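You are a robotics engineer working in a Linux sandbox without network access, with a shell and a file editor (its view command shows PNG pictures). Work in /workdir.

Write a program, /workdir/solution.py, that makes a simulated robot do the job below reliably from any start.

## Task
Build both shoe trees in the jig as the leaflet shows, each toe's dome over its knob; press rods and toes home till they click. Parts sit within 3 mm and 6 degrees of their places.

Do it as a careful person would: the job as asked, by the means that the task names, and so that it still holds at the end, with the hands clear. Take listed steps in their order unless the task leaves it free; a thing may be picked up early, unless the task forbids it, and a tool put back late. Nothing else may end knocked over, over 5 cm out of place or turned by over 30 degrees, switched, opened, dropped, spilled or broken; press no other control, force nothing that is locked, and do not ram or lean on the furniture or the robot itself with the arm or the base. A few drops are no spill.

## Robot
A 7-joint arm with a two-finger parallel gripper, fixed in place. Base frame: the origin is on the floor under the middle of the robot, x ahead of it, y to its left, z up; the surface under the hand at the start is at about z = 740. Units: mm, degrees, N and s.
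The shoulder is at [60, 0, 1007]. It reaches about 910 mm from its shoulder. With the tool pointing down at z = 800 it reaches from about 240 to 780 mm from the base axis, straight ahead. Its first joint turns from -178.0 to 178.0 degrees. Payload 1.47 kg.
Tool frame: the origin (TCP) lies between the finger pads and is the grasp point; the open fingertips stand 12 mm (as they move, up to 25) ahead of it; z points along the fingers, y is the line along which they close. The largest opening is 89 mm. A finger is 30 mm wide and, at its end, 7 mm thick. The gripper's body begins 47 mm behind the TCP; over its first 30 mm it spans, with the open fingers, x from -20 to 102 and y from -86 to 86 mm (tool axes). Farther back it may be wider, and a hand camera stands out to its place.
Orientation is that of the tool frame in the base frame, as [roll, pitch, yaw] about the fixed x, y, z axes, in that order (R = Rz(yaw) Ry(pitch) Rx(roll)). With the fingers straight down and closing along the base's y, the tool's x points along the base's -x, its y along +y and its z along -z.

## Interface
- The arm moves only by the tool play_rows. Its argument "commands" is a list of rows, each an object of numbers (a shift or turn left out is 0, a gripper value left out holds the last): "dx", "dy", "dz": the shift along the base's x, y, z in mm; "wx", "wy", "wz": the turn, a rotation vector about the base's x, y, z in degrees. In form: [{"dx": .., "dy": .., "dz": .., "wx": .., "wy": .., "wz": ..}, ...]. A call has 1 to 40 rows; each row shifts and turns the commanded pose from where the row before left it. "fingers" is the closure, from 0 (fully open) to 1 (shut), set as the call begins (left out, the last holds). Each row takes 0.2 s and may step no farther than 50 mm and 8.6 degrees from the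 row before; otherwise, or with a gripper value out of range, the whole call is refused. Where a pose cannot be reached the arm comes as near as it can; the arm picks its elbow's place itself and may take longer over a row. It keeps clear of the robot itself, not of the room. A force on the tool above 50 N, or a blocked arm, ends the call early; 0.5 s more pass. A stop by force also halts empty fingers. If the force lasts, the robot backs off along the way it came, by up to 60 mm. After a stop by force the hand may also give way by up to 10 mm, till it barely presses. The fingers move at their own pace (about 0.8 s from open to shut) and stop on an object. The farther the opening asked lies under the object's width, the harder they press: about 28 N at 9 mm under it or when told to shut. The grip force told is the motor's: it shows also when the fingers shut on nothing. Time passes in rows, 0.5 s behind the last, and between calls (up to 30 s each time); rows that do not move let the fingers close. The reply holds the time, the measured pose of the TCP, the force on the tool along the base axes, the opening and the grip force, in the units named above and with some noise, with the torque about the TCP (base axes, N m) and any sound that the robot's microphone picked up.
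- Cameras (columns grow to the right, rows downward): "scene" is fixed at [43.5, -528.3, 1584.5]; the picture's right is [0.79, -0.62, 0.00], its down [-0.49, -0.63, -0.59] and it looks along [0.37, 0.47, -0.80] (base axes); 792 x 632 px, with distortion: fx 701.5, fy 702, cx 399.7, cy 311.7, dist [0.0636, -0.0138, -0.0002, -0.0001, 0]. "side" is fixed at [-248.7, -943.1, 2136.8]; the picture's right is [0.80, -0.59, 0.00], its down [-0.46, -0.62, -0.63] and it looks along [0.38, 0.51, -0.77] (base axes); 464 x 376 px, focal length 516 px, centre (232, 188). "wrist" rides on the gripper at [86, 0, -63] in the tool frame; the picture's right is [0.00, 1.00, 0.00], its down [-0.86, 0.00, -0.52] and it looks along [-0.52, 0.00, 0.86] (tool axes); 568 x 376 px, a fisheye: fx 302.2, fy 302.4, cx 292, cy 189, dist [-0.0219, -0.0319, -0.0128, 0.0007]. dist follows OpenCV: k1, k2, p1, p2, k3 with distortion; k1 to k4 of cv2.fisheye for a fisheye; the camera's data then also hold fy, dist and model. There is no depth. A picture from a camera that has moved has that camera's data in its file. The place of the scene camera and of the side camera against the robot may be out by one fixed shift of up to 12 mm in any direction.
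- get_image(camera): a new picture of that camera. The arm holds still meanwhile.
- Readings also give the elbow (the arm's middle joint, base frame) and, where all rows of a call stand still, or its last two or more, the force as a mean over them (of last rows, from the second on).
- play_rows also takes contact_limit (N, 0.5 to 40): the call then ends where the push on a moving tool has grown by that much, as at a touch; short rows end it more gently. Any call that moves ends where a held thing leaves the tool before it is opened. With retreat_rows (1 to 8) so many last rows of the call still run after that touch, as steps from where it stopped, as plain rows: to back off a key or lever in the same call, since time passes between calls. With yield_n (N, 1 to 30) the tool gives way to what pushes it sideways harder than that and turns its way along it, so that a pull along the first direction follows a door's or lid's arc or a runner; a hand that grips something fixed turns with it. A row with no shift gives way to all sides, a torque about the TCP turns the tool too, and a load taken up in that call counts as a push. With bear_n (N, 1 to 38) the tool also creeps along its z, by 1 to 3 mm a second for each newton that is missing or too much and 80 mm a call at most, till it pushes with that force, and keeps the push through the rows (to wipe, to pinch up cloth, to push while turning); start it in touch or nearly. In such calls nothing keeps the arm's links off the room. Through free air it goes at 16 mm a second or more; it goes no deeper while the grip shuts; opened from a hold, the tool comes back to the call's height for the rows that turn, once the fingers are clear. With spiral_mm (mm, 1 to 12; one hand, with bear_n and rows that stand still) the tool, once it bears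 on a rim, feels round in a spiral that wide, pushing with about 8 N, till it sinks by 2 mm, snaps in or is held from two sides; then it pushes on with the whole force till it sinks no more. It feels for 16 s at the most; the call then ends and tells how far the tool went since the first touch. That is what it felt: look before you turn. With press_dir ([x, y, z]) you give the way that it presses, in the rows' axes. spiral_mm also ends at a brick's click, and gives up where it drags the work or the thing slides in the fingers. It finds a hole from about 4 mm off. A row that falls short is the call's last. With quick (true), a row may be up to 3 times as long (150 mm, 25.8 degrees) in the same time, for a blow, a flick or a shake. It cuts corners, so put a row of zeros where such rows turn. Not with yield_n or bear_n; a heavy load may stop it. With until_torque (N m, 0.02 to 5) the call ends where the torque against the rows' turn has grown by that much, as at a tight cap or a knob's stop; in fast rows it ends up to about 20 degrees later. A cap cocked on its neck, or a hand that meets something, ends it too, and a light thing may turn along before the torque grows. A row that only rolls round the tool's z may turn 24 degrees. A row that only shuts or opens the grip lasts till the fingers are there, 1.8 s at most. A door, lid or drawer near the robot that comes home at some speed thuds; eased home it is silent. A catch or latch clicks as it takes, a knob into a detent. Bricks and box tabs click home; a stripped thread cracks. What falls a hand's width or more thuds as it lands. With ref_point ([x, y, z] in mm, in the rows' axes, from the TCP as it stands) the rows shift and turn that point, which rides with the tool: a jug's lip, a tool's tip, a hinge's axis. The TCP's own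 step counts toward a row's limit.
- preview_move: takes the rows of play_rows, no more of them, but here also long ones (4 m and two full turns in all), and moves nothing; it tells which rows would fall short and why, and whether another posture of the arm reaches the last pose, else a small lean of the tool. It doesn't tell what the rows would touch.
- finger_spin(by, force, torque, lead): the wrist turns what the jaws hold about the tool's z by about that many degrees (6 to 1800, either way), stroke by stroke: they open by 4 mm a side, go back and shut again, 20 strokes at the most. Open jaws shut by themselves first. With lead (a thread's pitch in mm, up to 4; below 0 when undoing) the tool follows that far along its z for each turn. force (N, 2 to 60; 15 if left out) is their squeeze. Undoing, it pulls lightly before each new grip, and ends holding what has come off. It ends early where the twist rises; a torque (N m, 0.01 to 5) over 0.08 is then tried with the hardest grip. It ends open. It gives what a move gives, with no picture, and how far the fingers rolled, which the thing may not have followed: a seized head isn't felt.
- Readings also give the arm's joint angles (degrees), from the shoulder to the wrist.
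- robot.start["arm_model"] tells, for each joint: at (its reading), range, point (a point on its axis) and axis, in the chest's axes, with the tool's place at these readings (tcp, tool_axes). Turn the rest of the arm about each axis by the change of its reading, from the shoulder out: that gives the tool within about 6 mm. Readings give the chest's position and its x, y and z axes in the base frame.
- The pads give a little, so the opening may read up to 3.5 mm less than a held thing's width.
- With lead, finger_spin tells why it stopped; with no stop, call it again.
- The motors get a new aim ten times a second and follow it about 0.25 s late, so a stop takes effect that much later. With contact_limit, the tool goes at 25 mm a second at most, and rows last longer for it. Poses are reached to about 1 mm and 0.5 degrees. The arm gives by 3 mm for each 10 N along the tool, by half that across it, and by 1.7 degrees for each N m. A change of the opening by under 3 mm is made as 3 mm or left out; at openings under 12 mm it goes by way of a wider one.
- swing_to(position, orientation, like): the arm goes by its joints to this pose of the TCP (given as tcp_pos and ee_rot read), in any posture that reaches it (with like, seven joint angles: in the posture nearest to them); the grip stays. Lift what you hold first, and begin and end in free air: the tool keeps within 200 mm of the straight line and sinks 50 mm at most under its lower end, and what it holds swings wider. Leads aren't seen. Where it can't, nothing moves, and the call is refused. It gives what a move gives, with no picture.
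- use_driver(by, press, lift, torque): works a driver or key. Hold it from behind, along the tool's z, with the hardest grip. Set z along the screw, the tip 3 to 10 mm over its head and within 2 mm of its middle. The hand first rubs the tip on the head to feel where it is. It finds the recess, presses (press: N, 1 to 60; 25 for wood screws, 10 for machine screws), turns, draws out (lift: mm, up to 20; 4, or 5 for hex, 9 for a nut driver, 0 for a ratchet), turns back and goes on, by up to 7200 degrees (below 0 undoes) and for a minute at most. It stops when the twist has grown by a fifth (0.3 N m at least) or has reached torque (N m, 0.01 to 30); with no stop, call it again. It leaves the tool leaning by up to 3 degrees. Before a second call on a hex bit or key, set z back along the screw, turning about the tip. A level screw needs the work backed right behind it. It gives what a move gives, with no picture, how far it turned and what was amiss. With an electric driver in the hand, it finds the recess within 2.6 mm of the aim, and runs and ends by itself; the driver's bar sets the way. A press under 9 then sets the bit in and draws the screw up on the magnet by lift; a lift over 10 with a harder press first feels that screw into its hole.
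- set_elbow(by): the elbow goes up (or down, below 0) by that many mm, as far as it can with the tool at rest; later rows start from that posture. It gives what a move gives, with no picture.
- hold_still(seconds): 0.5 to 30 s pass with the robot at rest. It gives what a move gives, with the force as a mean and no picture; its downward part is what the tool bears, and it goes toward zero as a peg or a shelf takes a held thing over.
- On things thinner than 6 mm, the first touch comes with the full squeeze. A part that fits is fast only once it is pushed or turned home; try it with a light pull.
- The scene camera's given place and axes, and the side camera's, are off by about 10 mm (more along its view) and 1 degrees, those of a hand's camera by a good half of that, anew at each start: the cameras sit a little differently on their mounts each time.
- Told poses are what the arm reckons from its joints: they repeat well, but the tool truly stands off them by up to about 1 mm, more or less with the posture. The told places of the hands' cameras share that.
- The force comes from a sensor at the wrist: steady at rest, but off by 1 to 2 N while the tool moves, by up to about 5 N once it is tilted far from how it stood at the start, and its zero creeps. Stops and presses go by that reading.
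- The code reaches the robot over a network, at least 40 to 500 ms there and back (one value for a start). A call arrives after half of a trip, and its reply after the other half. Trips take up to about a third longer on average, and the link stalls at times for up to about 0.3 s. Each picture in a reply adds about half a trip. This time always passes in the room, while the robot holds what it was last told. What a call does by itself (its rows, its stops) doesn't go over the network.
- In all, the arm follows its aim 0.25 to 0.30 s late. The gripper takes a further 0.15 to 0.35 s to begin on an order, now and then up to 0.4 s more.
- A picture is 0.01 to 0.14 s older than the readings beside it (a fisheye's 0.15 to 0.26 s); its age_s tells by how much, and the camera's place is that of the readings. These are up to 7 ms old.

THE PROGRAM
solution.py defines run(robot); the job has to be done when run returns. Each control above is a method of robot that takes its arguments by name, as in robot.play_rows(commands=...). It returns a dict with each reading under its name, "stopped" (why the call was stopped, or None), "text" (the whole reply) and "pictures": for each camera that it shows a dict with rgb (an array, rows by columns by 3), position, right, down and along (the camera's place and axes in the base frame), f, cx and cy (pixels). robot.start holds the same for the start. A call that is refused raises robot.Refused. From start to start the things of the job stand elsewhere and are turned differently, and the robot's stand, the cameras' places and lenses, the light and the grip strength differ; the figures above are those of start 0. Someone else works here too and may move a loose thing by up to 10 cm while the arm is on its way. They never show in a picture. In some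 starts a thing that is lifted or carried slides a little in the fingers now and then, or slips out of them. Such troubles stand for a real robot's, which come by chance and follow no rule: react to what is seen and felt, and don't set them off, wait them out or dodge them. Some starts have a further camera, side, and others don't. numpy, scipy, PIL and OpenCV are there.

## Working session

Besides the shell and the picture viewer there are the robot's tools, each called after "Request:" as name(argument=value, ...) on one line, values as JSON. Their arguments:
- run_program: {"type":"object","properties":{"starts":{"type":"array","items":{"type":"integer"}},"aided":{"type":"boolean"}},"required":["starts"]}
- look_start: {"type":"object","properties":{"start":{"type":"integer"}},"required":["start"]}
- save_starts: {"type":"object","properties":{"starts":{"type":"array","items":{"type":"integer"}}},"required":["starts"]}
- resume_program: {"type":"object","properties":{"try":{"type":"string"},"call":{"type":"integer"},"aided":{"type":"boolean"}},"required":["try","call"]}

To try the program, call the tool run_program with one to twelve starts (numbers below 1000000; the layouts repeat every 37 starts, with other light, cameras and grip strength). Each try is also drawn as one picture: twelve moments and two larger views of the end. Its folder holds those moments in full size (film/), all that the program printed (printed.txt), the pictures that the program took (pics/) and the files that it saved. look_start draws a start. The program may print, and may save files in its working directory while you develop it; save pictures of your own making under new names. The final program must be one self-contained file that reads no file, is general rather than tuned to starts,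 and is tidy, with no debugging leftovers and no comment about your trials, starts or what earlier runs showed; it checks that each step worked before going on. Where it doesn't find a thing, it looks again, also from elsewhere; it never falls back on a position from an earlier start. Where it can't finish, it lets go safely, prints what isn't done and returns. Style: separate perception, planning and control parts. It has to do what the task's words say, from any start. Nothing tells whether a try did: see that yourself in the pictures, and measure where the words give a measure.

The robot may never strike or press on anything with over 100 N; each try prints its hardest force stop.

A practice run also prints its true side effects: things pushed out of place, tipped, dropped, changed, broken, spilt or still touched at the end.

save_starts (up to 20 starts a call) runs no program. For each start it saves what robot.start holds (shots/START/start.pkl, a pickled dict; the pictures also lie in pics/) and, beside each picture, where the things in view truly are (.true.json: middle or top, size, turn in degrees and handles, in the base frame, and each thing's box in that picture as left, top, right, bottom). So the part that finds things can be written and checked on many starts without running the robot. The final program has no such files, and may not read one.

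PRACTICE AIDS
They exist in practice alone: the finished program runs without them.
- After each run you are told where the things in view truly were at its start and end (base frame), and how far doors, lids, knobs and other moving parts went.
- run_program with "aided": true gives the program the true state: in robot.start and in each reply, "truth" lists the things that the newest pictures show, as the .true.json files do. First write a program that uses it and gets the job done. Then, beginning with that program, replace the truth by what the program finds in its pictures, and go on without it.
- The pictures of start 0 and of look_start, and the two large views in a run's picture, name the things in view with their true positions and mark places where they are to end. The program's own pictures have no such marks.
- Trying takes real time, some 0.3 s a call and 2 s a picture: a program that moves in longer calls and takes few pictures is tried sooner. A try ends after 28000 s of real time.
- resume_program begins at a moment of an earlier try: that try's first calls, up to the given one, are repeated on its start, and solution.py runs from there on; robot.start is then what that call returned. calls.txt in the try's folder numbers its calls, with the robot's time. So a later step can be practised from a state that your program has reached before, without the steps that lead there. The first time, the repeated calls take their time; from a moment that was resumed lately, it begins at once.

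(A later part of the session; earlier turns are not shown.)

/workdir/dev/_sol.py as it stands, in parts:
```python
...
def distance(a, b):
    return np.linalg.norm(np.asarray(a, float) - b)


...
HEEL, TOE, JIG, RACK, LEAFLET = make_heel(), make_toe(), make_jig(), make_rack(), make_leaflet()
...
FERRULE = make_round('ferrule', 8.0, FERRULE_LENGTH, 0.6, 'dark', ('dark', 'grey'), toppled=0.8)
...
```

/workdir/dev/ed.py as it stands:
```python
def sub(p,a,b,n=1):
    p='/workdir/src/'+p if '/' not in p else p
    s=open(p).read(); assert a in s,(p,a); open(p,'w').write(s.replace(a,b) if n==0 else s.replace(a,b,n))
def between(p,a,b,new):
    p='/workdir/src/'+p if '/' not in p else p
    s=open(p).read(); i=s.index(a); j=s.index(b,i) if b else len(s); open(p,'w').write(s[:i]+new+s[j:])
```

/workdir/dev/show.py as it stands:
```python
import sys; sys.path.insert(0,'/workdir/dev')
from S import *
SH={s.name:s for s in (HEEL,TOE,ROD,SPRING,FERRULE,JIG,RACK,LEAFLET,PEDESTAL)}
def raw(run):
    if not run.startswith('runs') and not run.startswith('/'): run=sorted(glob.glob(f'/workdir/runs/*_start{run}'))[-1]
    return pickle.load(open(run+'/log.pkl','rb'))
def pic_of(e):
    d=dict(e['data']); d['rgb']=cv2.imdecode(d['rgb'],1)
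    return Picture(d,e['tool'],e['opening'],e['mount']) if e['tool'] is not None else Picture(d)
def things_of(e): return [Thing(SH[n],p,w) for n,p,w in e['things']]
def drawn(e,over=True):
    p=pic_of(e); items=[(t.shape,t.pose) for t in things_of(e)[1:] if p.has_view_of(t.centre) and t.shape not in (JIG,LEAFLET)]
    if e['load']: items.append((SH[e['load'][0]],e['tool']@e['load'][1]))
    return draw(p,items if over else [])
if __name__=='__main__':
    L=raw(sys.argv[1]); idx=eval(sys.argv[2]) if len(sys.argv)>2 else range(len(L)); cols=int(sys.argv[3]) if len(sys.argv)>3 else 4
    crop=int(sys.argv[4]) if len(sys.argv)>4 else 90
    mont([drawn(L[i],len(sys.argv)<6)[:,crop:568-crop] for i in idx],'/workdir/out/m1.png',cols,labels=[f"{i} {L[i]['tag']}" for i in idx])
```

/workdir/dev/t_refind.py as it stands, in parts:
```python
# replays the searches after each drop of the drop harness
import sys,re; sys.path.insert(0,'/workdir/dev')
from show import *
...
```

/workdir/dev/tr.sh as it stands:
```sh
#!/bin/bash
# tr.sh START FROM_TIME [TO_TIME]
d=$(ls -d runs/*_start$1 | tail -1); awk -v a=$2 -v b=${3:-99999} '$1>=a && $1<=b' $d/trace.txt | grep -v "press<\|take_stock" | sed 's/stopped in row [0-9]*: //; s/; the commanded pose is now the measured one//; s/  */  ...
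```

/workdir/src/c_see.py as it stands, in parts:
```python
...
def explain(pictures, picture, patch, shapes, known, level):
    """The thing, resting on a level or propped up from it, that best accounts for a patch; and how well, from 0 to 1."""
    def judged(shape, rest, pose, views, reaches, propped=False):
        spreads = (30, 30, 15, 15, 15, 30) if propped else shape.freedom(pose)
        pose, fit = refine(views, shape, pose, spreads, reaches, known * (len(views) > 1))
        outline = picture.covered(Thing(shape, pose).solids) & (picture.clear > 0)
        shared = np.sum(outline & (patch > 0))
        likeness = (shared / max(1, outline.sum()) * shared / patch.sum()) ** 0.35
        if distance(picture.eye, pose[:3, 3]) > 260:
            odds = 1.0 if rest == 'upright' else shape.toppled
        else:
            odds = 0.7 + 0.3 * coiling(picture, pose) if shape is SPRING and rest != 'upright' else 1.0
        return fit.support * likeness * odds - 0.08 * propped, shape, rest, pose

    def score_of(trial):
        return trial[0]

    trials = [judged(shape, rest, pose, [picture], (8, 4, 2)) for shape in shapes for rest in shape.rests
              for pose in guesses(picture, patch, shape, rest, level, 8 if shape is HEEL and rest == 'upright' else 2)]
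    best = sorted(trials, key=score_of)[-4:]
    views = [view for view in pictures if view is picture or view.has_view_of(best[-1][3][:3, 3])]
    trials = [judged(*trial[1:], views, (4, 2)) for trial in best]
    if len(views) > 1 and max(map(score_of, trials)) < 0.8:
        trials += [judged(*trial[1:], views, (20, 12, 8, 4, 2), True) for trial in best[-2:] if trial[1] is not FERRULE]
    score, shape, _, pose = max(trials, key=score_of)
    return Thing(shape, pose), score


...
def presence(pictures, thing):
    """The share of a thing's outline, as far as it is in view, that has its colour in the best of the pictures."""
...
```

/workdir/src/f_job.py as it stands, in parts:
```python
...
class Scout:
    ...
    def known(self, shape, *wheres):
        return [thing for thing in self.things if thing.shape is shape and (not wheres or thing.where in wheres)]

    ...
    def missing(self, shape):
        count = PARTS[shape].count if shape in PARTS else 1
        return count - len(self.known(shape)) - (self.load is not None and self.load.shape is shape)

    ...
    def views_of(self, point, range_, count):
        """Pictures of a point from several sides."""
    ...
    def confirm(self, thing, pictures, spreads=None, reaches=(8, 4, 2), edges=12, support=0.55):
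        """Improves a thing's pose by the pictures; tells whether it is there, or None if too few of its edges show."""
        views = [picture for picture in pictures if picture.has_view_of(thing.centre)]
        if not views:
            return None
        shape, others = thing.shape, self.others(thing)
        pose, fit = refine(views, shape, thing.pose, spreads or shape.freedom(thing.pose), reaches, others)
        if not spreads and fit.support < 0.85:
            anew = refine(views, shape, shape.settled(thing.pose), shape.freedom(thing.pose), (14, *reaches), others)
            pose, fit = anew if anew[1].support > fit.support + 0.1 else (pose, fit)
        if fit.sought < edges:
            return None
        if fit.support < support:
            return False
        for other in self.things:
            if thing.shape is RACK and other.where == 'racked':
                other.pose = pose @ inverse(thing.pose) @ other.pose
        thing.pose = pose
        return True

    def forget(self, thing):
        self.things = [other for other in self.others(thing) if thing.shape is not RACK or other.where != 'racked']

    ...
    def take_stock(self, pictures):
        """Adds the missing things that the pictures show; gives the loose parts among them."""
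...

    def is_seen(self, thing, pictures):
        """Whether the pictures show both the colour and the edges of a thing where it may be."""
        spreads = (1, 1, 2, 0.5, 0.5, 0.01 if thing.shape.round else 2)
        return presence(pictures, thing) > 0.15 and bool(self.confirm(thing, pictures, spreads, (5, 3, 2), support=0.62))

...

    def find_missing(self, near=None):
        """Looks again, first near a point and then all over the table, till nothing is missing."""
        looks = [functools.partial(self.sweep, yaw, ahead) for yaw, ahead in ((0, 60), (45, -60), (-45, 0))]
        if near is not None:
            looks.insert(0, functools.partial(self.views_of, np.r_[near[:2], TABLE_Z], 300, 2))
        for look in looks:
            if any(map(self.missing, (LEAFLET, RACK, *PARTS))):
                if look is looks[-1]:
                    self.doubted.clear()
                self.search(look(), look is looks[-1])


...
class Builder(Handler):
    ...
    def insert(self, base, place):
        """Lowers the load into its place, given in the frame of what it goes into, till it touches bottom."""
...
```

View /workdir/out/m1.png

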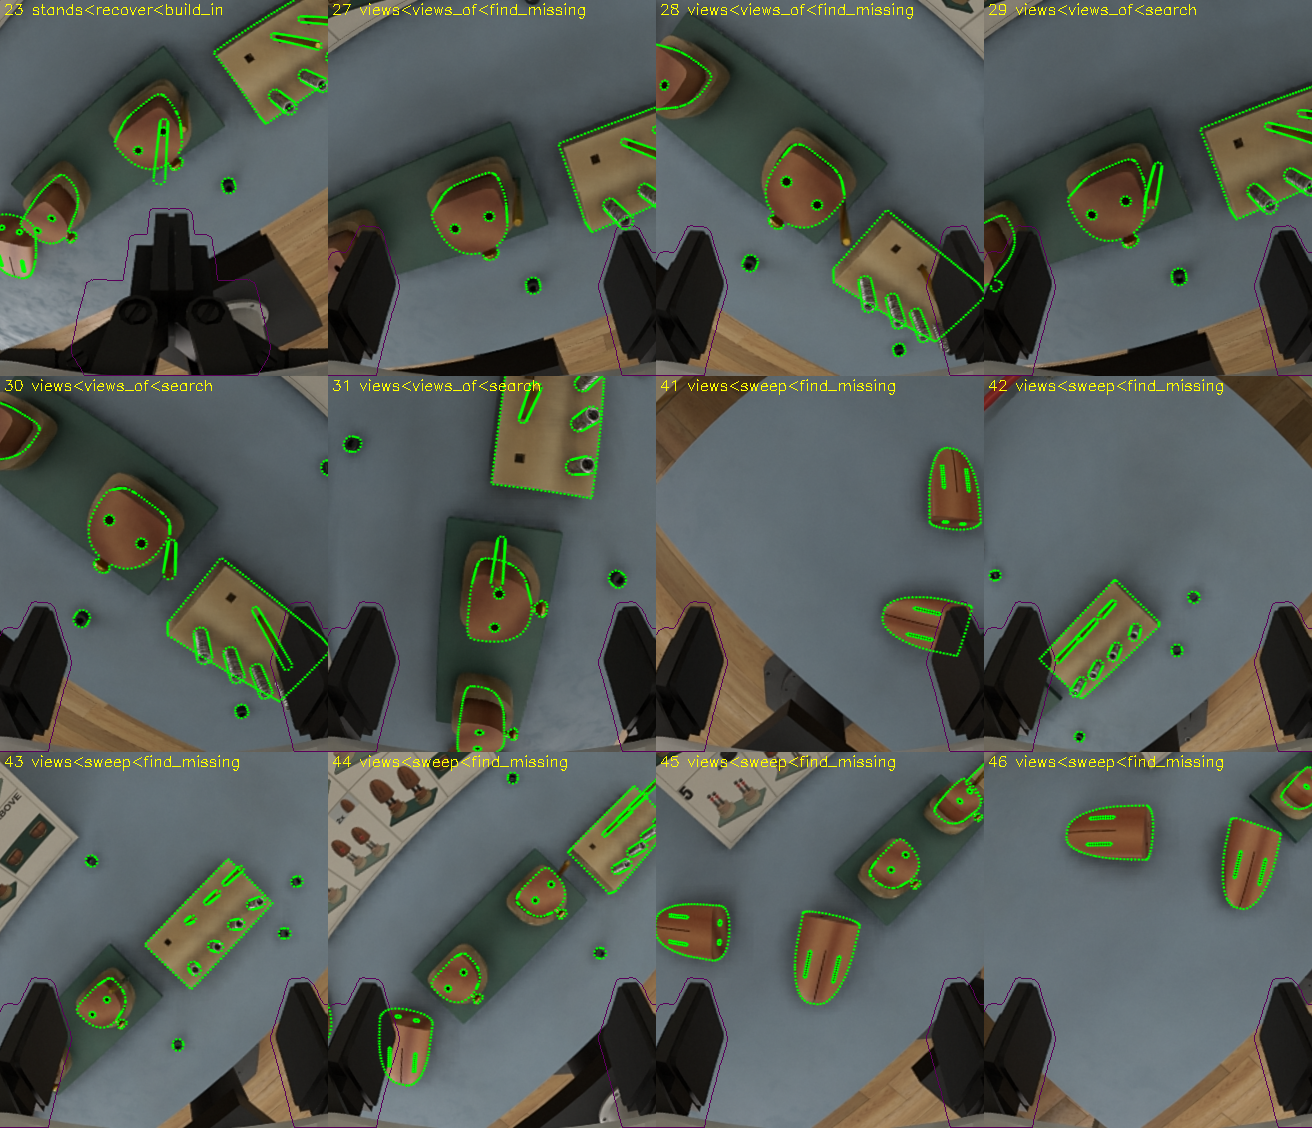

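```bash
cd /workdir && cat > /tmp/e3.py <<'EOF'
import sys; sys.path.insert(0,'/workdir/dev')
from ed import *
between('f_job.py',"    def is_seen(self, thing, pictures):","    def find_missing(",'''    def is_seen(self, thing, pictures, support=0.62):
        """Whether the pictures show both the colour and the edges of a thing where it may be."""
        spreads = (1, 1, 2, 0.5, 0.5, 0.01 if thing.shape.round else 2)
        return presence(pictures, thing) > 0.15 and bool(self.confirm(thing, pictures, spreads, (5, 3, 2), support=support))

    def look_closer(self, thing, lenient):
        """Checks a new find from close by, and replaces it by what shows there."""
        close = self.views_of(thing.centre, 170 + thing.shape.radius, 3)
        if len(close) < 2:
            return
        self.forget(thing)
        for other in self.take_stock(close):
            if distance(other.centre, thing.centre) > 60:
                self.forget(other)
        if all(distance(other.centre, thing.centre) > 60 for other in self.known(thing.shape, 'loose', 'racked')):
            kept = self.missing(thing.shape) and (lenient or self.is_seen(thing, close, 0.75))
            (self.things if kept else self.doubted).append(thing)

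    def search(self, pictures, lenient):
        """Forgets the loose things that the pictures show to be gone, and takes in the missing ones that they show."""
        for thing in self.things:
            if thing.where == 'loose' and self.confirm(thing, pictures) is False:
                self.forget(thing)
        for _ in range(3):
            for thing in self.take_stock(pictures):
                self.look_closer(thing, lenient)

''')
sub('f_job.py',"anew[1].support > fit.support + 0.1 else","anew[1].support > fit.support else")
sub('c_see.py',"for trial in best[-2:] if trial[1] is not FERRULE]","for trial in best[-2:] if trial[1] not in (FERRULE, RACK)]")
EOF
python3 /tmp/e3.py && python3 dev/build.py dev/log.py && cat dev/t_shots.py && timeout 550 python3 dev/t_refind.py 2>&1 | tail -5; cat dev/t_refind.py | head -30
```

```text
import sys; sys.path.insert(0,'/workdir/dev')
from S import *
for R in list(Rotation.random(50))+[Rotation.from_euler('xyz',[30,90,10],degrees=True)]:
    assert np.allclose(Rotation.from_euler('xyz',roll_pitch_yaw(frame(R.as_matrix())),degrees=True).as_matrix(),R.as_matrix())
bad=0
for d in sorted(glob.glob('/workdir/shots/*'),key=lambda s:int(s.split('/')[-1])):
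    st=pickle.load(open(d+'/start.pkl','rb')); out=[]
    T=json.load(open(d+'/pics/000_scene.true.json')); T=T['things'] if isinstance(T,dict) else T
    J=[t for t in T if 'jig' in t['name']]
    res={cam:find_jig(Picture(data)) for cam,data in st['pictures'].items() if cam!='wrist'}
    txt={c:r and (r[0][:2,3].round(),round(heading(r[0][:,0])),round(r[1].support,2),r[1].edges) for c,r in res.items()}
    r=res['scene']
    if r is None or r[1].support<0.6 or (J and distance(J[0]['centre'][:2],r[0][:2,3])>35): print(d[-4:],J and J[0]['centre'],txt)
# replays the searches after each drop of the drop harness
import sys,re; sys.path.insert(0,'/workdir/dev')
from show import *
from _sol import PARTS
st=pickle.load(open(sorted(glob.glob('/workdir/shots/*/start.pkl'))[0],'rb'))
class R: start=st
def truths(e): tr=e['truth']; return tr['things'] if isinstance(tr,dict) else tr or []
for run in sys.argv[1:]:
    L=raw(run); seen=set()
    for line in open(run+'/trace.txt'):
        m=re.search(r'LANDED (\w+) .* pics (\d+) (\d+)',line)
        if not m or m[2] in seen: continue
        seen.add(m[2]); a=int(m[2]); w=Scout(R); e=L[a]; w.things=things_of(e); w.table=e['table']; w.jig=w.known(JIG)[0]
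        shape=SH[m[1]]; w.missing=lambda s,n=len(w.known(shape))+1: n-len(w.known(s)) if s is shape else 0
        old=list(w.things); t0=time.time()
        for g in ([a,a+1],range(a+2,a+7)):
            if w.missing(shape)>0 and g[-1]<int(m[3]): w.take_stock([pic_of(L[i]) for i in g])
        T=[t for i in range(a,min(a+7,len(L))) for t in truths(L[i]) if m[1] in t['name'].replace('spring ferrule','ferrule')]
        for th in [t for t in w.things if not any(t is o for o in old)] or [None]:
            if th is None: print(run[5:],a,m[1],'NONE'); continue
            t=min(T,key=lambda t:distance(t['centre'],th.centre))
            print(run[5:],a,th.shape.name,th.where,'err',(th.centre-t['centre']).round(1),'z %.0f'%(th.centre[2]-740),'tilt',round(angle_between(th.pose[:3,2],Z)),t.get('tilt'),'%.1fs'%(time.time()-t0))
```

Request:
run_program(starts=[87,88,89,90,91,92,93,94,95,96], aided=true)

```text
start 87: the program ran to its end; ended at 927 s after 486 calls; force stops 0; side effects: none; picture: runs/030_start87/film.png
truly, at the start (base frame, mm): heel block middle [268.0, 689.0, 775.0], turned 118.0 degrees; coil spring middle [583.0, 156.0, 790.0], turned 144.0 degrees; spring ferrule middle [252.0, 332.0, 746.0], turned 30.0 degrees; coil spring middle [615.0, 132.0, 790.0], turned 144.0 degrees; spring ferrule middle [576.0, 77.0, 746.0], turned 46.0 degrees; heel block middle [87.0, 559.0, 775.0], turned 177.0 degrees; coil spring middle [648.0, 108.0, 790.0], turned 144.0 degrees; spring ferrule middle [627.0, 470.0, 746.0], turned -112.0 degrees; coil spring middle [680.0, 85.0, 790.0], turned 144.0 degrees; spring ferrule middle [326.0, 263.0, 746.0], turned -161.0 degrees; brass rod middle [611.0, 194.0, 799.0], turned 144.0 degrees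; brass rod middle [644.0, 171.0, 799.0], turned 144.0 degrees; toe block middle [371.0, 619.0, 755.0], turned -116.0 degrees; brass rod middle [676.0, 147.0, 799.0], turned 144.0 degrees; brass rod middle [708.0, 124.0, 799.0], turned 144.0 degrees; toe block middle [244.0, 477.0, 755.0], turned 109.0 degrees
truly, at the end (base frame, mm): heel block middle [507.0, 329.0, 791.0], turned -44.0 degrees; coil spring middle [417.0, 433.0, 848.0], turned 178.0 degrees; spring ferrule middle [504.0, 346.0, 877.0], turned -86.0 degrees; coil spring middle [397.0, 452.0, 848.0], turned -142.0 degrees; spring ferrule middle [397.0, 452.0, 877.0], turned -77.0 degrees; heel block middle [400.0, 436.0, 791.0], turned -45.0 degrees; coil spring middle [504.0, 345.0, 848.0], turned -47.0 degrees; coil spring middle [523.0, 326.0, 848.0], turned -46.0 degrees; spring ferrule middle [523.0, 326.0, 877.0], turned -113.0 degrees; brass rod middle [416.0, 433.0, 855.0], turned -148.0 degrees; brass rod middle [503.0, 345.0, 855.0], turned 1.0 degrees; toe block middle [512.0, 334.0, 946.0], turned -41.0 degrees; brass rod middle [523.0, 326.0, 855.0], turned -45.0 degrees; brass rod middle [397.0, 453.0, 855.0], turned 16.0 degrees; toe block middle [405.0, 441.0, 946.0], turned -45.0 degrees; shoe tree jig middle [460.0, 389.0, 765.0], turned -45.0 degrees
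Trouble with a ferrule: it slipped in the fingers.
Trouble with a toe: it did not stay between the fingers.
Both shoe trees are built.

start 88: the program ran to its end; ended at 947 s after 491 calls; force stops 0; side effects: none; picture: runs/030_start88/film.png
truly, at the start (base frame, mm): heel block middle [71.0, 793.0, 775.0], turned 176.0 degrees; coil spring middle [489.0, 281.0, 790.0], turned 142.0 degrees; spring ferrule middle [373.0, 198.0, 746.0], turned -42.0 degrees; coil spring middle [521.0, 256.0, 790.0], turned 142.0 degrees; spring ferrule middle [631.0, 310.0, 746.0], turned 167.0 degrees; heel block middle [6.0, 618.0, 775.0], turned 93.0 degrees; coil spring middle [552.0, 232.0, 790.0], turned 142.0 degrees; spring ferrule middle [284.0, 276.0, 746.0], turned 130.0 degrees; coil spring middle [584.0, 207.0, 790.0], turned 142.0 degrees; spring ferrule middle [377.0, 244.0, 746.0], turned -130.0 degrees; brass rod middle [519.0, 319.0, 799.0], turned 142.0 degrees; brass rod middle [551.0, 294.0, 799.0], turned 142.0 degrees; toe block middle [146.0, 542.0, 755.0], turned 85.0 degrees; brass rod middle [582.0, 269.0, 799.0], turned 142.0 degrees; brass rod middle [613.0, 244.0, 799.0], turned 142.0 degrees; toe block middle [266.0, 695.0, 755.0], turned 105.0 degrees
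truly, at the end (base frame, mm): heel block middle [294.0, 471.0, 791.0], turned -46.0 degrees; coil spring middle [310.0, 468.0, 848.0], turned -54.0 degrees; spring ferrule middle [397.0, 382.0, 877.0], turned -27.0 degrees; coil spring middle [291.0, 487.0, 848.0], turned -166.0 degrees; spring ferrule middle [310.0, 468.0, 877.0], turned 60.0 degrees; heel block middle [400.0, 365.0, 791.0], turned -46.0 degrees; coil spring middle [397.0, 382.0, 848.0], turned 171.0 degrees; spring ferrule middle [291.0, 487.0, 877.0], turned 112.0 degrees; coil spring middle [415.0, 362.0, 848.0], turned -6.0 degrees; spring ferrule middle [417.0, 362.0, 877.0], turned -101.0 degrees; brass rod middle [396.0, 382.0, 855.0], turned 179.0 degrees; brass rod middle [416.0, 362.0, 855.0], turned -76.0 degrees; toe block middle [404.0, 370.0, 946.0], turned -49.0 degrees; brass rod middle [310.0, 468.0, 855.0], turned -106.0 degrees; brass rod middle [291.0, 488.0, 855.0], turned 179.0 degrees; toe block middle [299.0, 476.0, 946.0], turned -47.0 degrees
Trouble with a ferrule: it was not between the fingers.
Both shoe trees are built.

start 89: the program ran to its end; ended at 1120 s after 497 calls; force stops 0; side effects: none; picture: runs/030_start89/film.png
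truly, at the start (base frame, mm): heel block middle [319.0, 558.0, 775.0], turned 169.0 degrees; coil spring middle [654.0, 228.0, 790.0], turned 132.0 degrees; spring ferrule middle [372.0, 225.0, 746.0], turned 105.0 degrees; coil spring middle [681.0, 199.0, 790.0], turned 132.0 degrees; spring ferrule middle [588.0, 351.0, 746.0], turned -32.0 degrees; heel block middle [248.0, 293.0, 775.0], turned 48.0 degrees; coil spring middle [708.0, 169.0, 790.0], turned 132.0 degrees; spring ferrule middle [505.0, 421.0, 746.0], turned -38.0 degrees; coil spring middle [735.0, 139.0, 790.0], turned 132.0 degrees; spring ferrule middle [468.0, 150.0, 746.0], turned 38.0 degrees; brass rod middle [690.0, 260.0, 799.0], turned 132.0 degrees; brass rod middle [717.0, 231.0, 799.0], turned 132.0 degrees; toe block middle [216.0, 428.0, 755.0], turned -43.0 degrees; brass rod middle [743.0, 201.0, 799.0], turned 132.0 degrees; brass rod middle [770.0, 171.0, 799.0], turned 132.0 degrees; toe block middle [160.0, 637.0, 755.0], turned -129.0 degrees
truly, at the end (base frame, mm): heel block middle [365.0, 401.0, 791.0], turned -45.0 degrees; coil spring middle [488.0, 291.0, 848.0], turned 178.0 degrees; coil spring middle [381.0, 398.0, 848.0], turned -30.0 degrees; heel block middle [470.0, 294.0, 791.0], turned -45.0 degrees; coil spring middle [466.0, 311.0, 848.0], turned -31.0 degrees; coil spring middle [362.0, 417.0, 848.0], turned 149.0 degrees; brass rod middle [487.0, 291.0, 855.0], turned -90.0 degrees; brass rod middle [467.0, 311.0, 855.0], turned 46.0 degrees; toe block middle [369.0, 406.0, 946.0], turned -45.0 degrees; brass rod middle [381.0, 397.0, 855.0], turned -165.0 degrees; brass rod middle [361.0, 417.0, 855.0], turned 60.0 degrees; toe block middle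 [475.0, 299.0, 946.0], turned -44.0 degrees; shoe tree jig middle [424.0, 354.0, 765.0], turned -45.0 degrees
Trouble with a ferrule: it slipped in the fingers.
Both shoe trees are built.

start 90: the program ran to its end; ended at 924 s after 481 calls; force stops 0; side effects: none; picture: runs/030_start90/film.png
truly, at the start (base frame, mm): heel block middle [280.0, 519.0, 775.0], turned -79.0 degrees; coil spring middle [690.0, 259.0, 790.0], turned 114.0 degrees; spring ferrule middle [572.0, 168.0, 746.0], turned -82.0 degrees; coil spring middle [707.0, 223.0, 790.0], turned 114.0 degrees; spring ferrule middle [440.0, 220.0, 746.0], turned 80.0 degrees; heel block middle [176.0, 636.0, 775.0], turned 142.0 degrees; coil spring middle [724.0, 187.0, 790.0], turned 114.0 degrees; spring ferrule middle [739.0, -25.0, 746.0], turned 99.0 degrees; coil spring middle [740.0, 150.0, 790.0], turned 114.0 degrees; spring ferrule middle [557.0, 39.0, 746.0], turned -93.0 degrees; brass rod middle [734.0, 279.0, 799.0], turned 114.0 degrees; brass rod middle [751.0, 243.0, 799.0], turned 114.0 degrees; toe block middle [267.0, 355.0, 755.0], turned -116.0 degrees; brass rod middle [767.0, 206.0, 799.0], turned 114.0 degrees; brass rod middle [784.0, 170.0, 799.0], turned 114.0 degrees; toe block middle [353.0, 663.0, 755.0], turned -154.0 degrees
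truly, at the end (base frame, mm): heel block middle [542.0, 293.0, 791.0], turned -43.0 degrees; coil spring middle [558.0, 292.0, 848.0], turned 135.0 degrees; spring ferrule middle [537.0, 310.0, 877.0], turned -80.0 degrees; coil spring middle [537.0, 310.0, 848.0], turned 152.0 degrees; spring ferrule middle [558.0, 291.0, 877.0], turned -81.0 degrees; heel block middle [436.0, 400.0, 791.0], turned -42.0 degrees; coil spring middle [452.0, 398.0, 848.0], turned 15.0 degrees; spring ferrule middle [432.0, 416.0, 877.0], turned 164.0 degrees; coil spring middle [431.0, 416.0, 848.0], turned -161.0 degrees; spring ferrule middle [452.0, 398.0, 877.0], turned 136.0 degrees; brass rod middle [558.0, 291.0, 855.0], turned -178.0 degrees; brass rod middle [538.0, 310.0, 855.0], turned 62.0 degrees; toe block middle [546.0, 299.0, 946.0], turned -43.0 degrees; brass rod middle [452.0, 397.0, 855.0], turned 168.0 degrees; brass rod middle [432.0, 416.0, 855.0], turned 62.0 degrees; toe block middle [440.0, 405.0, 946.0], turned -42.0 degrees
Trouble with a heel: it was not between the fingers.
Both shoe trees are built.

start 91: the program ran to its end; ended at 1057 s after 478 calls; force stops 0; side effects: none; picture: runs/030_start91/film.png
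truly, at the start (base frame, mm): heel block middle [259.0, 252.0, 775.0], turned -75.0 degrees; coil spring middle [581.0, 255.0, 790.0], turned 129.0 degrees; spring ferrule middle [674.0, 42.0, 746.0], turned 124.0 degrees; coil spring middle [606.0, 224.0, 790.0], turned 129.0 degrees; spring ferrule middle [381.0, 84.0, 746.0], turned 128.0 degrees; heel block middle [316.0, 506.0, 775.0], turned 35.0 degrees; coil spring middle [631.0, 192.0, 790.0], turned 129.0 degrees; spring ferrule middle [522.0, 189.0, 746.0], turned -131.0 degrees; coil spring middle [656.0, 161.0, 790.0], turned 129.0 degrees; spring ferrule middle [350.0, 138.0, 746.0], turned 86.0 degrees; brass rod middle [619.0, 285.0, 799.0], turned 129.0 degrees; brass rod middle [644.0, 254.0, 799.0], turned 129.0 degrees; toe block middle [460.0, 428.0, 755.0], turned -32.0 degrees; brass rod middle [669.0, 222.0, 799.0], turned 129.0 degrees; brass rod middle [694.0, 191.0, 799.0], turned 129.0 degrees; toe block middle [164.0, 441.0, 755.0], turned 89.0 degrees
truly, at the end (base frame, mm): heel block middle [329.0, 365.0, 791.0], turned -46.0 degrees; coil spring middle [325.0, 382.0, 848.0], turned -33.0 degrees; spring ferrule middle [453.0, 256.0, 877.0], turned -25.0 degrees; coil spring middle [453.0, 256.0, 848.0], turned -166.0 degrees; spring ferrule middle [346.0, 361.0, 877.0], turned 156.0 degrees; heel block middle [436.0, 258.0, 791.0], turned -44.0 degrees; coil spring middle [344.0, 362.0, 848.0], turned 30.0 degrees; spring ferrule middle [432.0, 275.0, 877.0], turned -131.0 degrees; coil spring middle [432.0, 275.0, 848.0], turned 0.0 degrees; spring ferrule middle [326.0, 382.0, 877.0], turned 25.0 degrees; brass rod middle [452.0, 255.0, 855.0], turned -119.0 degrees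; brass rod middle [432.0, 275.0, 855.0], turned 2.0 degrees; toe block middle [333.0, 370.0, 946.0], turned -45.0 degrees; brass rod middle [325.0, 381.0, 855.0], turned 0.0 degrees; brass rod middle [345.0, 361.0, 855.0], turned 29.0 degrees; toe block middle [440.0, 263.0, 946.0], turned -44.0 degrees
Trouble with a ferrule: it was not between the fingers.
Both shoe trees are built.

start 92: the program ran to its end; ended at 979 s after 436 calls; force stops 0; side effects: none; picture: runs/030_start92/film.png
truly, at the start (base frame, mm): heel block middle [440.0, 439.0, 775.0], turned 154.0 degrees; coil spring middle [651.0, 141.0, 790.0], turned 167.0 degrees; spring ferrule middle [305.0, 238.0, 746.0], turned 92.0 degrees; coil spring middle [690.0, 132.0, 790.0], turned 167.0 degrees; spring ferrule middle [327.0, 165.0, 746.0], turned -117.0 degrees; heel block middle [152.0, 616.0, 775.0], turned -150.0 degrees; coil spring middle [729.0, 123.0, 790.0], turned 167.0 degrees; spring ferrule middle [463.0, 27.0, 746.0], turned 161.0 degrees; coil spring middle [768.0, 114.0, 790.0], turned 167.0 degrees; spring ferrule middle [620.0, -87.0, 746.0], turned -18.0 degrees; brass rod middle [662.0, 188.0, 799.0], turned 167.0 degrees; brass rod middle [701.0, 179.0, 799.0], turned 167.0 degrees; toe block middle [197.0, 427.0, 755.0], turned 67.0 degrees; brass rod middle [740.0, 170.0, 799.0], turned 167.0 degrees; brass rod middle [779.0, 161.0, 799.0], turned 167.0 degrees; toe block middle [318.0, 497.0, 755.0], turned -90.0 degrees
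truly, at the end (base frame, mm): heel block middle [400.0, 294.0, 791.0], turned -46.0 degrees; coil spring middle [504.0, 204.0, 848.0], turned -120.0 degrees; coil spring middle [523.0, 185.0, 848.0], turned -171.0 degrees; heel block middle [506.0, 188.0, 791.0], turned -45.0 degrees; coil spring middle [417.0, 291.0, 848.0], turned -3.0 degrees; coil spring middle [397.0, 312.0, 848.0], turned 79.0 degrees; brass rod middle [503.0, 205.0, 855.0], turned 31.0 degrees; toe block middle [511.0, 193.0, 946.0], turned -45.0 degrees; toe block middle [405.0, 299.0, 946.0], turned -46.0 degrees; shoe tree jig middle [460.0, 247.0, 765.0], turned -45.0 degrees
Trouble with a ferrule: it was not between the fingers.
Both shoe trees are built.

start 93: the program ran to its end; ended at 966 s after 471 calls; force stops 0; side effects: none; picture: runs/030_start93/film.png
truly, at the start (base frame, mm): heel block middle [289.0, 309.0, 775.0], turned 19.0 degrees; coil spring middle [522.0, 151.0, 790.0], turned 147.0 degrees; spring ferrule middle [792.0, 300.0, 746.0], turned 81.0 degrees; coil spring middle [556.0, 129.0, 790.0], turned 147.0 degrees; spring ferrule middle [592.0, 9.0, 746.0], turned -139.0 degrees; heel block middle [183.0, 414.0, 775.0], turned 161.0 degrees; coil spring middle [589.0, 108.0, 790.0], turned 147.0 degrees; spring ferrule middle [618.0, 415.0, 746.0], turned -143.0 degrees; coil spring middle [623.0, 86.0, 790.0], turned 147.0 degrees; spring ferrule middle [737.0, 44.0, 746.0], turned 140.0 degrees; brass rod middle [548.0, 191.0, 799.0], turned 147.0 degrees; brass rod middle [582.0, 170.0, 799.0], turned 147.0 degrees; toe block middle [351.0, 591.0, 755.0], turned 138.0 degrees; brass rod middle [615.0, 148.0, 799.0],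 turned 147.0 degrees; brass rod middle [649.0, 127.0, 799.0], turned 147.0 degrees; toe block middle [187.0, 598.0, 755.0], turned 40.0 degrees
truly, at the end (base frame, mm): heel block middle [471.0, 294.0, 791.0], turned -45.0 degrees; coil spring middle [381.0, 396.0, 848.0], turned -178.0 degrees; spring ferrule middle [361.0, 416.0, 877.0], turned 7.0 degrees; coil spring middle [488.0, 291.0, 848.0], turned -179.0 degrees; heel block middle [365.0, 400.0, 791.0], turned -44.0 degrees; coil spring middle [361.0, 416.0, 848.0], turned 13.0 degrees; spring ferrule middle [381.0, 396.0, 877.0], turned 95.0 degrees; coil spring middle [468.0, 310.0, 848.0], turned -17.0 degrees; brass rod middle [381.0, 397.0, 855.0], turned 1.0 degrees; brass rod middle [488.0, 291.0, 855.0], turned 15.0 degrees; toe block middle [369.0, 405.0, 946.0], turned -44.0 degrees; brass rod middle [468.0, 310.0, 855.0], turned 0.0 degrees; brass rod middle [361.0, 416.0, 855.0], turned 30.0 degrees; toe block middle [476.0, 299.0, 946.0], turned -44.0 degrees; shoe tree jig middle [424.0, 354.0, 765.0], turned -45.0 degrees; rod holder middle [585.0, 139.0, 760.0], turned -33.0 degrees
Trouble with a ferrule: it was not between the fingers.
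Both shoe trees are built.

start 94: the program ran to its end; ended at 930 s after 492 calls; force stops 0; side effects: none; picture: runs/030_start94/film.png
truly, at the start (base frame, mm): heel block middle [437.0, 555.0, 775.0], turned -135.0 degrees; coil spring middle [635.0, 334.0, 790.0], turned 108.0 degrees; spring ferrule middle [479.0, 108.0, 746.0], turned 4.0 degrees; coil spring middle [647.0, 295.0, 790.0], turned 108.0 degrees; spring ferrule middle [405.0, 216.0, 746.0], turned 55.0 degrees; heel block middle [56.0, 706.0, 775.0], turned 20.0 degrees; coil spring middle [659.0, 257.0, 790.0], turned 108.0 degrees; spring ferrule middle [264.0, 355.0, 746.0], turned 122.0 degrees; coil spring middle [671.0, 219.0, 790.0], turned 108.0 degrees; spring ferrule middle [508.0, 277.0, 746.0], turned -90.0 degrees; brass rod middle [680.0, 348.0, 799.0], turned 108.0 degrees; brass rod middle [692.0, 310.0, 799.0], turned 108.0 degrees; toe block middle [179.0, 409.0, 755.0], turned 61.0 degrees; brass rod middle [704.0, 272.0, 799.0], turned 108.0 degrees; brass rod middle [717.0, 234.0, 799.0], turned 108.0 degrees; toe block middle [264.0, 609.0, 755.0], turned 53.0 degrees
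truly, at the end (base frame, mm): heel block middle [329.0, 436.0, 791.0], turned -47.0 degrees; coil spring middle [452.0, 326.0, 848.0], turned -54.0 degrees; coil spring middle [432.0, 345.0, 848.0], turned -23.0 degrees; heel block middle [435.0, 329.0, 791.0], turned -45.0 degrees; coil spring middle [327.0, 452.0, 848.0], turned -10.0 degrees; coil spring middle [346.0, 431.0, 848.0], turned 135.0 degrees; brass rod middle [452.0, 325.0, 855.0], turned 165.0 degrees; brass rod middle [326.0, 452.0, 855.0], turned -16.0 degrees; toe block middle [334.0, 440.0, 946.0], turned -47.0 degrees; brass rod middle [345.0, 432.0, 855.0], turned 133.0 degrees; brass rod middle [432.0, 345.0, 855.0], turned 23.0 degrees; toe block middle [440.0, 334.0, 946.0], turned -45.0 degrees; shoe tree jig middle [389.0, 389.0, 765.0], turned -45.0 degrees
Trouble with a heel: it did not stay between the fingers.
Both shoe trees are built.

start 95: the program ran to its end; ended at 1001 s after 486 calls; force stops 0; side effects: none; picture: runs/030_start95/film.png
truly, at the start (base frame, mm): heel block middle [203.0, 394.0, 775.0], turned 10.0 degrees; coil spring middle [668.0, 279.0, 790.0], turned 111.0 degrees; spring ferrule middle [418.0, 222.0, 746.0], turned 77.0 degrees; coil spring middle [683.0, 242.0, 790.0], turned 111.0 degrees; spring ferrule middle [505.0, 188.0, 746.0], turned 73.0 degrees; heel block middle [269.0, 609.0, 775.0], turned 62.0 degrees; coil spring middle [697.0, 204.0, 790.0], turned 111.0 degrees; spring ferrule middle [300.0, 332.0, 746.0], turned 20.0 degrees; coil spring middle [712.0, 167.0, 790.0], turned 111.0 degrees; spring ferrule middle [576.0, 12.0, 746.0], turned 157.0 degrees; brass rod middle [713.0, 296.0, 799.0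], turned 111.0 degrees; brass rod middle [727.0, 259.0, 799.0], turned 111.0 degrees; toe block middle [122.0, 533.0, 755.0], turned 38.0 degrees; brass rod middle [742.0, 222.0, 799.0], turned 111.0 degrees; brass rod middle [756.0, 185.0, 799.0], turned 111.0 degrees; toe block middle [479.0, 523.0, 755.0], turned 94.0 degrees
truly, at the end (base frame, mm): heel block middle [365.0, 400.0, 791.0], turned -44.0 degrees; coil spring middle [468.0, 311.0, 848.0], turned -29.0 degrees; coil spring middle [382.0, 396.0, 848.0], turned 150.0 degrees; heel block middle [471.0, 294.0, 791.0], turned -45.0 degrees; coil spring middle [488.0, 291.0, 848.0], turned 164.0 degrees; coil spring middle [361.0, 416.0, 848.0], turned -31.0 degrees; brass rod middle [488.0, 291.0, 855.0], turned -150.0 degrees; brass rod middle [468.0, 311.0, 855.0], turned 90.0 degrees; toe block middle [476.0, 299.0, 946.0], turned -46.0 degrees; brass rod middle [381.0, 397.0, 855.0], turned -164.0 degrees; brass rod middle [361.0, 416.0, 855.0], turned 92.0 degrees; toe block middle [370.0, 405.0, 946.0], turned -44.0 degrees; shoe tree jig middle [424.0, 354.0, 765.0], turned -45.0 degrees
Trouble with a heel: it did not stay between the fingers.
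Trouble with a heel: it was not between the fingers.
Both shoe trees are built.

start 96: the program ran to its end; ended at 1823 s after 846 calls; force stops 0; side effects: none; picture: runs/030_start96/film.png
truly, at the start (base frame, mm): heel block middle [186.0, 521.0, 775.0], turned 99.0 degrees; coil spring middle [612.0, 249.0, 790.0], turned 113.0 degrees; spring ferrule middle [689.0, 355.0, 746.0], turned -167.0 degrees; coil spring middle [627.0, 213.0, 790.0], turned 113.0 degrees; spring ferrule middle [757.0, 258.0, 746.0], turned -143.0 degrees; heel block middle [238.0, 374.0, 775.0], turned 47.0 degrees; coil spring middle [643.0, 176.0, 790.0], turned 113.0 degrees; spring ferrule middle [414.0, 288.0, 746.0], turned -89.0 degrees; coil spring middle [658.0, 139.0, 790.0], turned 113.0 degrees; spring ferrule middle [354.0, 320.0, 746.0], turned 33.0 degrees; brass rod middle [656.0, 268.0, 799.0], turned 113.0 degrees; brass rod middle [672.0, 231.0, 799.0], turned 113.0 degrees; toe block middle [329.0, 581.0, 755.0], turned -86.0 degrees; brass rod middle [687.0, 194.0, 799.0], turned 113.0 degrees; brass rod middle [702.0, 157.0, 799.0], turned 113.0 degrees; toe block middle [167.0, 771.0, 755.0], turned 66.0 degrees
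truly, at the end (base frame, mm): heel block middle [506.0, 330.0, 791.0], turned -46.0 degrees; coil spring middle [503.0, 346.0, 848.0], turned 123.0 degrees; spring ferrule middle [417.0, 432.0, 877.0], turned 58.0 degrees; coil spring middle [397.0, 451.0, 848.0], turned 14.0 degrees; spring ferrule middle [396.0, 451.0, 877.0], turned -7.0 degrees; heel block middle [401.0, 435.0, 791.0], turned -44.0 degrees; coil spring middle [417.0, 431.0, 848.0], turned 148.0 degrees; coil spring middle [521.0, 327.0, 848.0], turned -46.0 degrees; brass rod middle [522.0, 326.0, 855.0], turned -15.0 degrees; brass rod middle [502.0, 346.0, 855.0], turned 164.0 degrees; toe block middle [511.0, 335.0, 946.0], turned -45.0 degrees; brass rod middle [397.0, 451.0, 855.0], turned 166.0 degrees; brass rod middle [417.0, 432.0, 855.0], turned -60.0 degrees; toe block middle [133.0, 857.0, 755.0], turned 41.0 degrees; shoe tree jig middle [460.0, 389.0, 765.0], turned -45.0 degrees
Trouble with a toe: no fit grip was reached.
Trouble with a toe: no fit grip was reached.
Trouble with a toe: no fit grip was reached.
Stopped, as a toe could not be built in. Not done: the toes.
```

```bash
cd /workdir && W=170 dev/tr.sh 96 780 1900 | grep -v "confirm<search\|inspect<\|truth-est\|set_opening" | head -90
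```

```text
780 feel<drag [144.5 842.8 807.9] F [ 0.2 -0.8 1.4] w 0.0 TOUCH 
802 explain toe [148.6 843. 754.3] [ 0.1 -1. -0.2] 0.99
807 drag toe [148.6 843. 754.3]
810 #99 confirm<drag toe [ 0.2 -0.1 0.5 0.4 0.3 0.1 -0.1] 1.0 245
825 feel<drag [144.5 844.2 807.6] F [ 0. -1.1 1.3] w 0.0 TOUCH 
847 explain toe [147.9 843.8 754.4] [ 0.1 -1. -0.2] 0.99
852 drag toe [147.9 843.8 754.4]
855 #103 confirm<drag toe [ 0. -0.5 0.2 0.2 0.4 0.1 -0. ] 1.0 245
870 feel<drag [150.4 843.9 807.6] F [ 0.2 -1.1 1.2] w 0.0 TOUCH 
893 explain toe [148.1 844.4 754.5] [ 0.1 -1. -0.2] 0.99
898 drag toe [148.1 844.4 754.5]
902 #107 confirm<drag toe [ 0.1 -1. -0.2 0.2 0.5 0.1 -0.1] 1.0 245
915 feel<drag [143.2 844.8 807.7] F [ 0.2 -0.3 1.3] w 0.0 TOUCH 
937 explain toe [147.4 844.9 754.7] [ 0.1 -1. -0.2] 0.98
942 drag toe [147.4 844.9 754.7]
946 #111 confirm<drag toe [ 0.3 -0.9 -0.1 -0. 0.3 0. -0.1] 1.0 245
959 feel<drag [150.7 844.4 807.3] F [ 0.3 -1.1 1.3] w 0.0 TOUCH 
983 explain toe [147.8 844.7 754.6] [ 0.1 -1. -0.2] 0.99
988 drag toe [147.8 844.7 754.6]
992 #115 confirm<drag toe [ 0. -0.1 0.2 0.3 0.3 0.1 -0. ] 1.0 244
1006 feel<drag [143.6 846.2 807.4] F [ 0.4 -0.8 1.1] w 0.0 TOUCH 
1028 explain toe [146.5 845.2 754.3] [ 0.1 -1. -0.2] 0.99
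1033 drag toe [146.5 845.2 754.3]
1036 #119 confirm<drag toe [ 0.3 -0.4 0.3 0.4 0.5 0.1 -0. ] 1.0 245
1050 feel<drag [149.7 844.8 807.4] F [ 0.1 -1.2 1.4] w 0.0 TOUCH 
1074 explain toe [146.4 845.3 755.1] [ 0.1 -1. -0.2] 0.99
1080 ## Trouble with a toe: no fit grip was reached.
1082 drag toe [146.4 845.3 755.1]
1085 #123 confirm<drag toe [ 0.1 -0.1 -0. 0.3 0.4 0.1 -0.1] 1.0 245
1100 feel<drag [141.4 847.1 807.9] F [ 0.3 -0.3 1.2] w 0.0 TOUCH 
1122 explain toe [145.8 846.1 754.9] [ 0.1 -1. -0.2] 0.99
1127 drag toe [145.8 846.1 754.9]
1130 #127 confirm<drag toe [-0. -0.2 -0.1 0.3 0.4 0.1 -0. ] 1.0 244
1144 feel<drag [148.7 846. 807.6] F [ 0.5 -0.9 1.2] w 0.0 TOUCH 
1168 explain toe [145.9 847. 753.6] [ 0.1 -1. -0.2] 0.99
1173 drag toe [145.9 847. 753.6]
1176 #131 confirm<drag toe [-0.4 -0.8 0.8 0.3 0.3 0.1 -0.1] 1.0 245
1191 feel<drag [141. 847.7 807.6] F [ 0.1 -1. 1.7] w 0.0 TOUCH 
1213 explain toe [145.4 847.7 754.6] [ 0.1 -1. -0.2] 0.99
1218 drag toe [145.4 847.7 754.6]
1221 #135 confirm<drag toe [ 0.3 -0.3 -0.1 0.3 0.5 0.1 -0. ] 1.0 245
1235 feel<drag [148.6 847.4 807.4] F [ 0.1 -0.9 1.3] w 0.0 TOUCH 
1259 explain toe [145.5 848.2 754.2] [ 0.1 -1. -0.2] 0.99
1264 drag toe [145.5 848.2 754.2]
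1268 #139 confirm<drag toe [ 0.2 -0.2 0.6 0.4 0.3 0.1 -0.1] 1.0 245
1282 feel<drag [141.1 850.2 807.6] F [ 0.2 -0.1 1. ] w 0.0 TOUCH 
1304 explain toe [144.2 849.6 754. ] [ 0.1 -1. -0.2] 0.99
1309 drag toe [144.2 849.6 754. ]
1312 #143 confirm<drag toe [ 0.4 -0.8 0.9 0.4 0.5 0.2 -0. ] 1.0 244
1327 feel<drag [147.4 849. 807.5] F [ 0.1 -0.7 1.3] w 0.0 TOUCH 
1350 explain toe [144.2 849.7 754.8] [ 0.1 -1. -0.2] 0.99
1356 drag toe [144.2 849.7 754.8]
1359 #147 confirm<drag toe [-0.1 -0.5 0.4 0.4 0.5 0.2 -0. ] 1.0 245
1374 feel<drag [139.2 850.8 807.6] F [ 0.2 -0.4 1.2] w 0.0 TOUCH 
1396 explain toe [142.8 851.3 754.9] [ 0.1 -1. -0.2] 0.99
1401 drag toe [142.8 851.3 754.9]
1404 #151 confirm<drag toe [ 0.3 0.1 -0.1 0.5 0.7 0.2 -0.1] 1.0 245
1419 feel<drag [145.7 851.3 807.6] F [0.3 0. 1.2] w 0.0 TOUCH 
1443 explain toe [142.8 852.5 753.7] [ 0.1 -1. -0.2] 0.99
1448 ## Trouble with a toe: no fit grip was reached.
1450 drag toe [142.8 852.5 753.7]
1454 #155 confirm<drag toe [ 0.4 -0.5 0.8 0.1 0.2 0.1 -0. ] 1.0 245
1468 feel<drag [145.5 852. 807.5] F [ 0.1 -0.7 1.3] w 0.0 TOUCH 
1492 explain toe [143. 852.4 754.7] [ 0.1 -1. -0.2] 0.99
1497 drag toe [143. 852.4 754.7]
1500 #159 confirm<drag toe [ 0.2 -0.1 0.3 0.4 0.3 0.1 -0.1] 1.0 245
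1515 feel<drag [137.9 854.1 807.8] F [0.2 0. 1.4] w 0.0 TOUCH 
1536 explain toe [141.4 853.7 754. ] [ 0.1 -1. -0.2] 0.99
1542 drag toe [141.4 853.7 754. ]
1545 #163 confirm<drag toe [ 0. -0.8 0.3 0.3 0.4 0.1 -0.1] 1.0 244
1559 feel<drag [144.1 852.8 807.4] F [0.2 0. 1.3] w 0.0 TOUCH 
1582 explain toe [141.5 853.7 754.6] [ 0.1 -1. -0.2] 0.99
1588 drag toe [141.5 853.7 754.6]
1591 #167 confirm<drag toe [-0. -0.4 0.1 0.1 0.3 0.1 -0. ] 1.0 244
1605 feel<drag [136.4 854.9 807.5] F [ 0.5 -0.3 1. ] w 0.0 TOUCH 
1627 explain toe [133.4 856.3 753.6] [ 0.1 -1. -0.2] 0.99
1632 drag toe [133.4 856.3 753.6]
1635 #171 confirm<drag toe [ 0. -0.6 1.1 0.3 0.2 0.1 -0. ] 1.0 245
1649 feel<drag [136.6 855.6 807.5] F [-0.1 -0.5 1.5] w 0.0 TOUCH 
1673 explain toe [133.2 856. 754.4] [ 0.1 -1. -0.2] 0.99
1678 drag toe [133.2 856. 754.4]
1682 #175 confirm<drag toe [-0. -0.5 0.2 0.3 0.6 0.2 -0. ] 1.0 244
1696 feel<drag [136.3 855.8 807.2] F [ 0.4 -0.5 1. ] w 0.0 TOUCH 
1720 explain toe [132.9 857.4 753.9] [ 0.1 -1. -0.2] 0.99
1725 drag toe [132.9 857.4 753.9]
1728 #179 confirm<drag toe [-0.1 -0.9 0.7 0.1 0.4 0.2 -0. ] 1.0 245
1742 feel<drag [135.8 857.1 807.4] F [ 0.3 -0.7 1.4] w 0.0 TOUCH 
1766 explain toe [133. 857. 754.8] [ 0.1 -1. -0.2] 0.99
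1772 drag toe [133. 857. 754.8]
1775 #183 confirm<drag toe [-0.2 -0.3 -0.1 0.3 0.5 0.1 -0.1] 1.0 244
```

```bash
cd /workdir && python3 dev/audit.py 87 88 89 90 91 92 93 94 95 96 2>&1 | cut -c1-150
```

```text
87 insert looks 16 put_downs 3
   #69 t=533 ferrule true [482. 247. 746.] tilt 180 vs built in d=159 stands<recover<build_i
   #103 t=786 toe true [229. 447. 755.] tilt 103 vs built in d=359 views<views_of<find_mi
   529 ## Trouble with a ferrule: it slipped in the fingers.
   780 ## Trouble with a toe: it did not stay between the fingers.
88 insert looks 16 put_downs 4
   #71 t=550 ferrule true [419. 140. 746.] tilt 0 vs loose d=192 take<fetch<build_in
   554 ## Trouble with a ferrule: it was not between the fingers.
89 insert looks 16 put_downs 4
   608 ## Trouble with a ferrule: it slipped in the fingers.
90 insert looks 16 put_downs 3
   #12 t=72 heel true [267. 611. 775.] tilt 0 vs loose d=97 take<fetch<build_in
   75 ## Trouble with a heel: it was not between the fingers.
91 insert looks 16 put_downs 3
   #67 t=607 ferrule true [448. 142. 746.] tilt 0 vs loose d=89 take<fetch<build_in
   611 ## Trouble with a ferrule: it was not between the fingers.
92 insert looks 16 put_downs 2
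   #77 t=677 ferrule true [362. 109. 746.] tilt 0 vs built in d=215 take<fetch<build_in
   682 ## Trouble with a ferrule: it was not between the fingers.
93 insert looks 16 put_downs 3
   #72 t=591 ferrule true [583. 488. 746.] tilt 0 vs built in d=249 take<fetch<build_in
   594 ## Trouble with a ferrule: it was not between the fingers.
94 insert looks 16 put_downs 3
   #11 t=59 toe true [179. 409. 755.] tilt 103 vs loose d=11 approach<fetch<build_i
   #13 t=84 heel true [453. 537. 775.] tilt 0 vs loose d=435 views<views_of<find_mi
   #104 t=821 toe true [145. 448. 755.] tilt 103 vs built in d=370 views<views_of<find_mi
   75 ## Trouble with a heel: it did not stay between the fingers.
   781 drag toe [180.1 407.7 765.9]
95 insert looks 16 put_downs 3
   #18 t=127 heel true [245. 399. 775.] tilt 0 vs built in d=253 views<views_of<find_mi
   #24 t=157 heel true [237. 311. 775.] tilt 0 vs built in d=240 take<fetch<build_in
   119 ## Trouble with a heel: it did not stay between the fingers.
   160 ## Trouble with a heel: it was not between the fingers.
96 insert looks 15 put_downs 1
   #92 t=753 toe true [150. 841. 755.] tilt 103 vs built in d=651 views<views_of<find_mi
   #100 t=842 toe true [148. 843. 755.] tilt 103 vs built in d=653 views<views_of<find_mi
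   #108 t=932 toe true [148. 844. 755.] tilt 103 vs built in d=654 views<views_of<find_mi
   #160 t=1532 toe true [141. 853. 755.] tilt 103 vs built in d=665 views<views_of<find_mi
   #168 t=1622 toe true [133. 855. 755.] tilt 103 vs built in d=671 views<views_of<find_mi
   715 drag toe [166.3 771.8 753.5]
   762 drag toe [149.9 841.4 754.9]
   807 drag toe [148.6 843.  754.3]
   852 drag toe [147.9 843.8 754.4]
   898 drag toe [148.1 844.4 754.5]
   942 drag toe [147.4 844.9 754.7]
   988 drag toe [147.8 844.7 754.6]
   1033 drag toe [146.5 845.2 754.3]
   1080 ## Trouble with a toe: no fit grip was reached.
   1082 drag toe [146.4 845.3 755.1]
   1127 drag toe [145.8 846.1 754.9]
   1173 drag toe [145.9 847.  753.6]
   1218 drag toe [145.4 847.7 754.6]
   1264 drag toe [145.5 848.2 754.2]
   1309 drag toe [144.2 849.6 754. ]
   1356 drag toe [144.2 849.7 754.8]
   1401 drag toe [142.8 851.3 754.9]
   1448 ## Trouble with a toe: no fit grip was reached.
   1450 drag toe [142.8 852.5 753.7]
   1497 drag toe [143.  852.4 754.7]
   1542 drag toe [141.4 853.7 754. ]
   1588 drag toe [141.5 853.7 754.6]
   1632 drag toe [133.4 856.3 753.6]
   1678 drag toe [133.2 856.  754.4]
   1725 drag toe [132.9 857.4 753.9]
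   1772 drag toe [133.  857.  754.8]
   1815 ## Trouble with a toe: no fit grip was reached.
   1815 ## Stopped, as a toe could not be built in. Not done: the toes.
```

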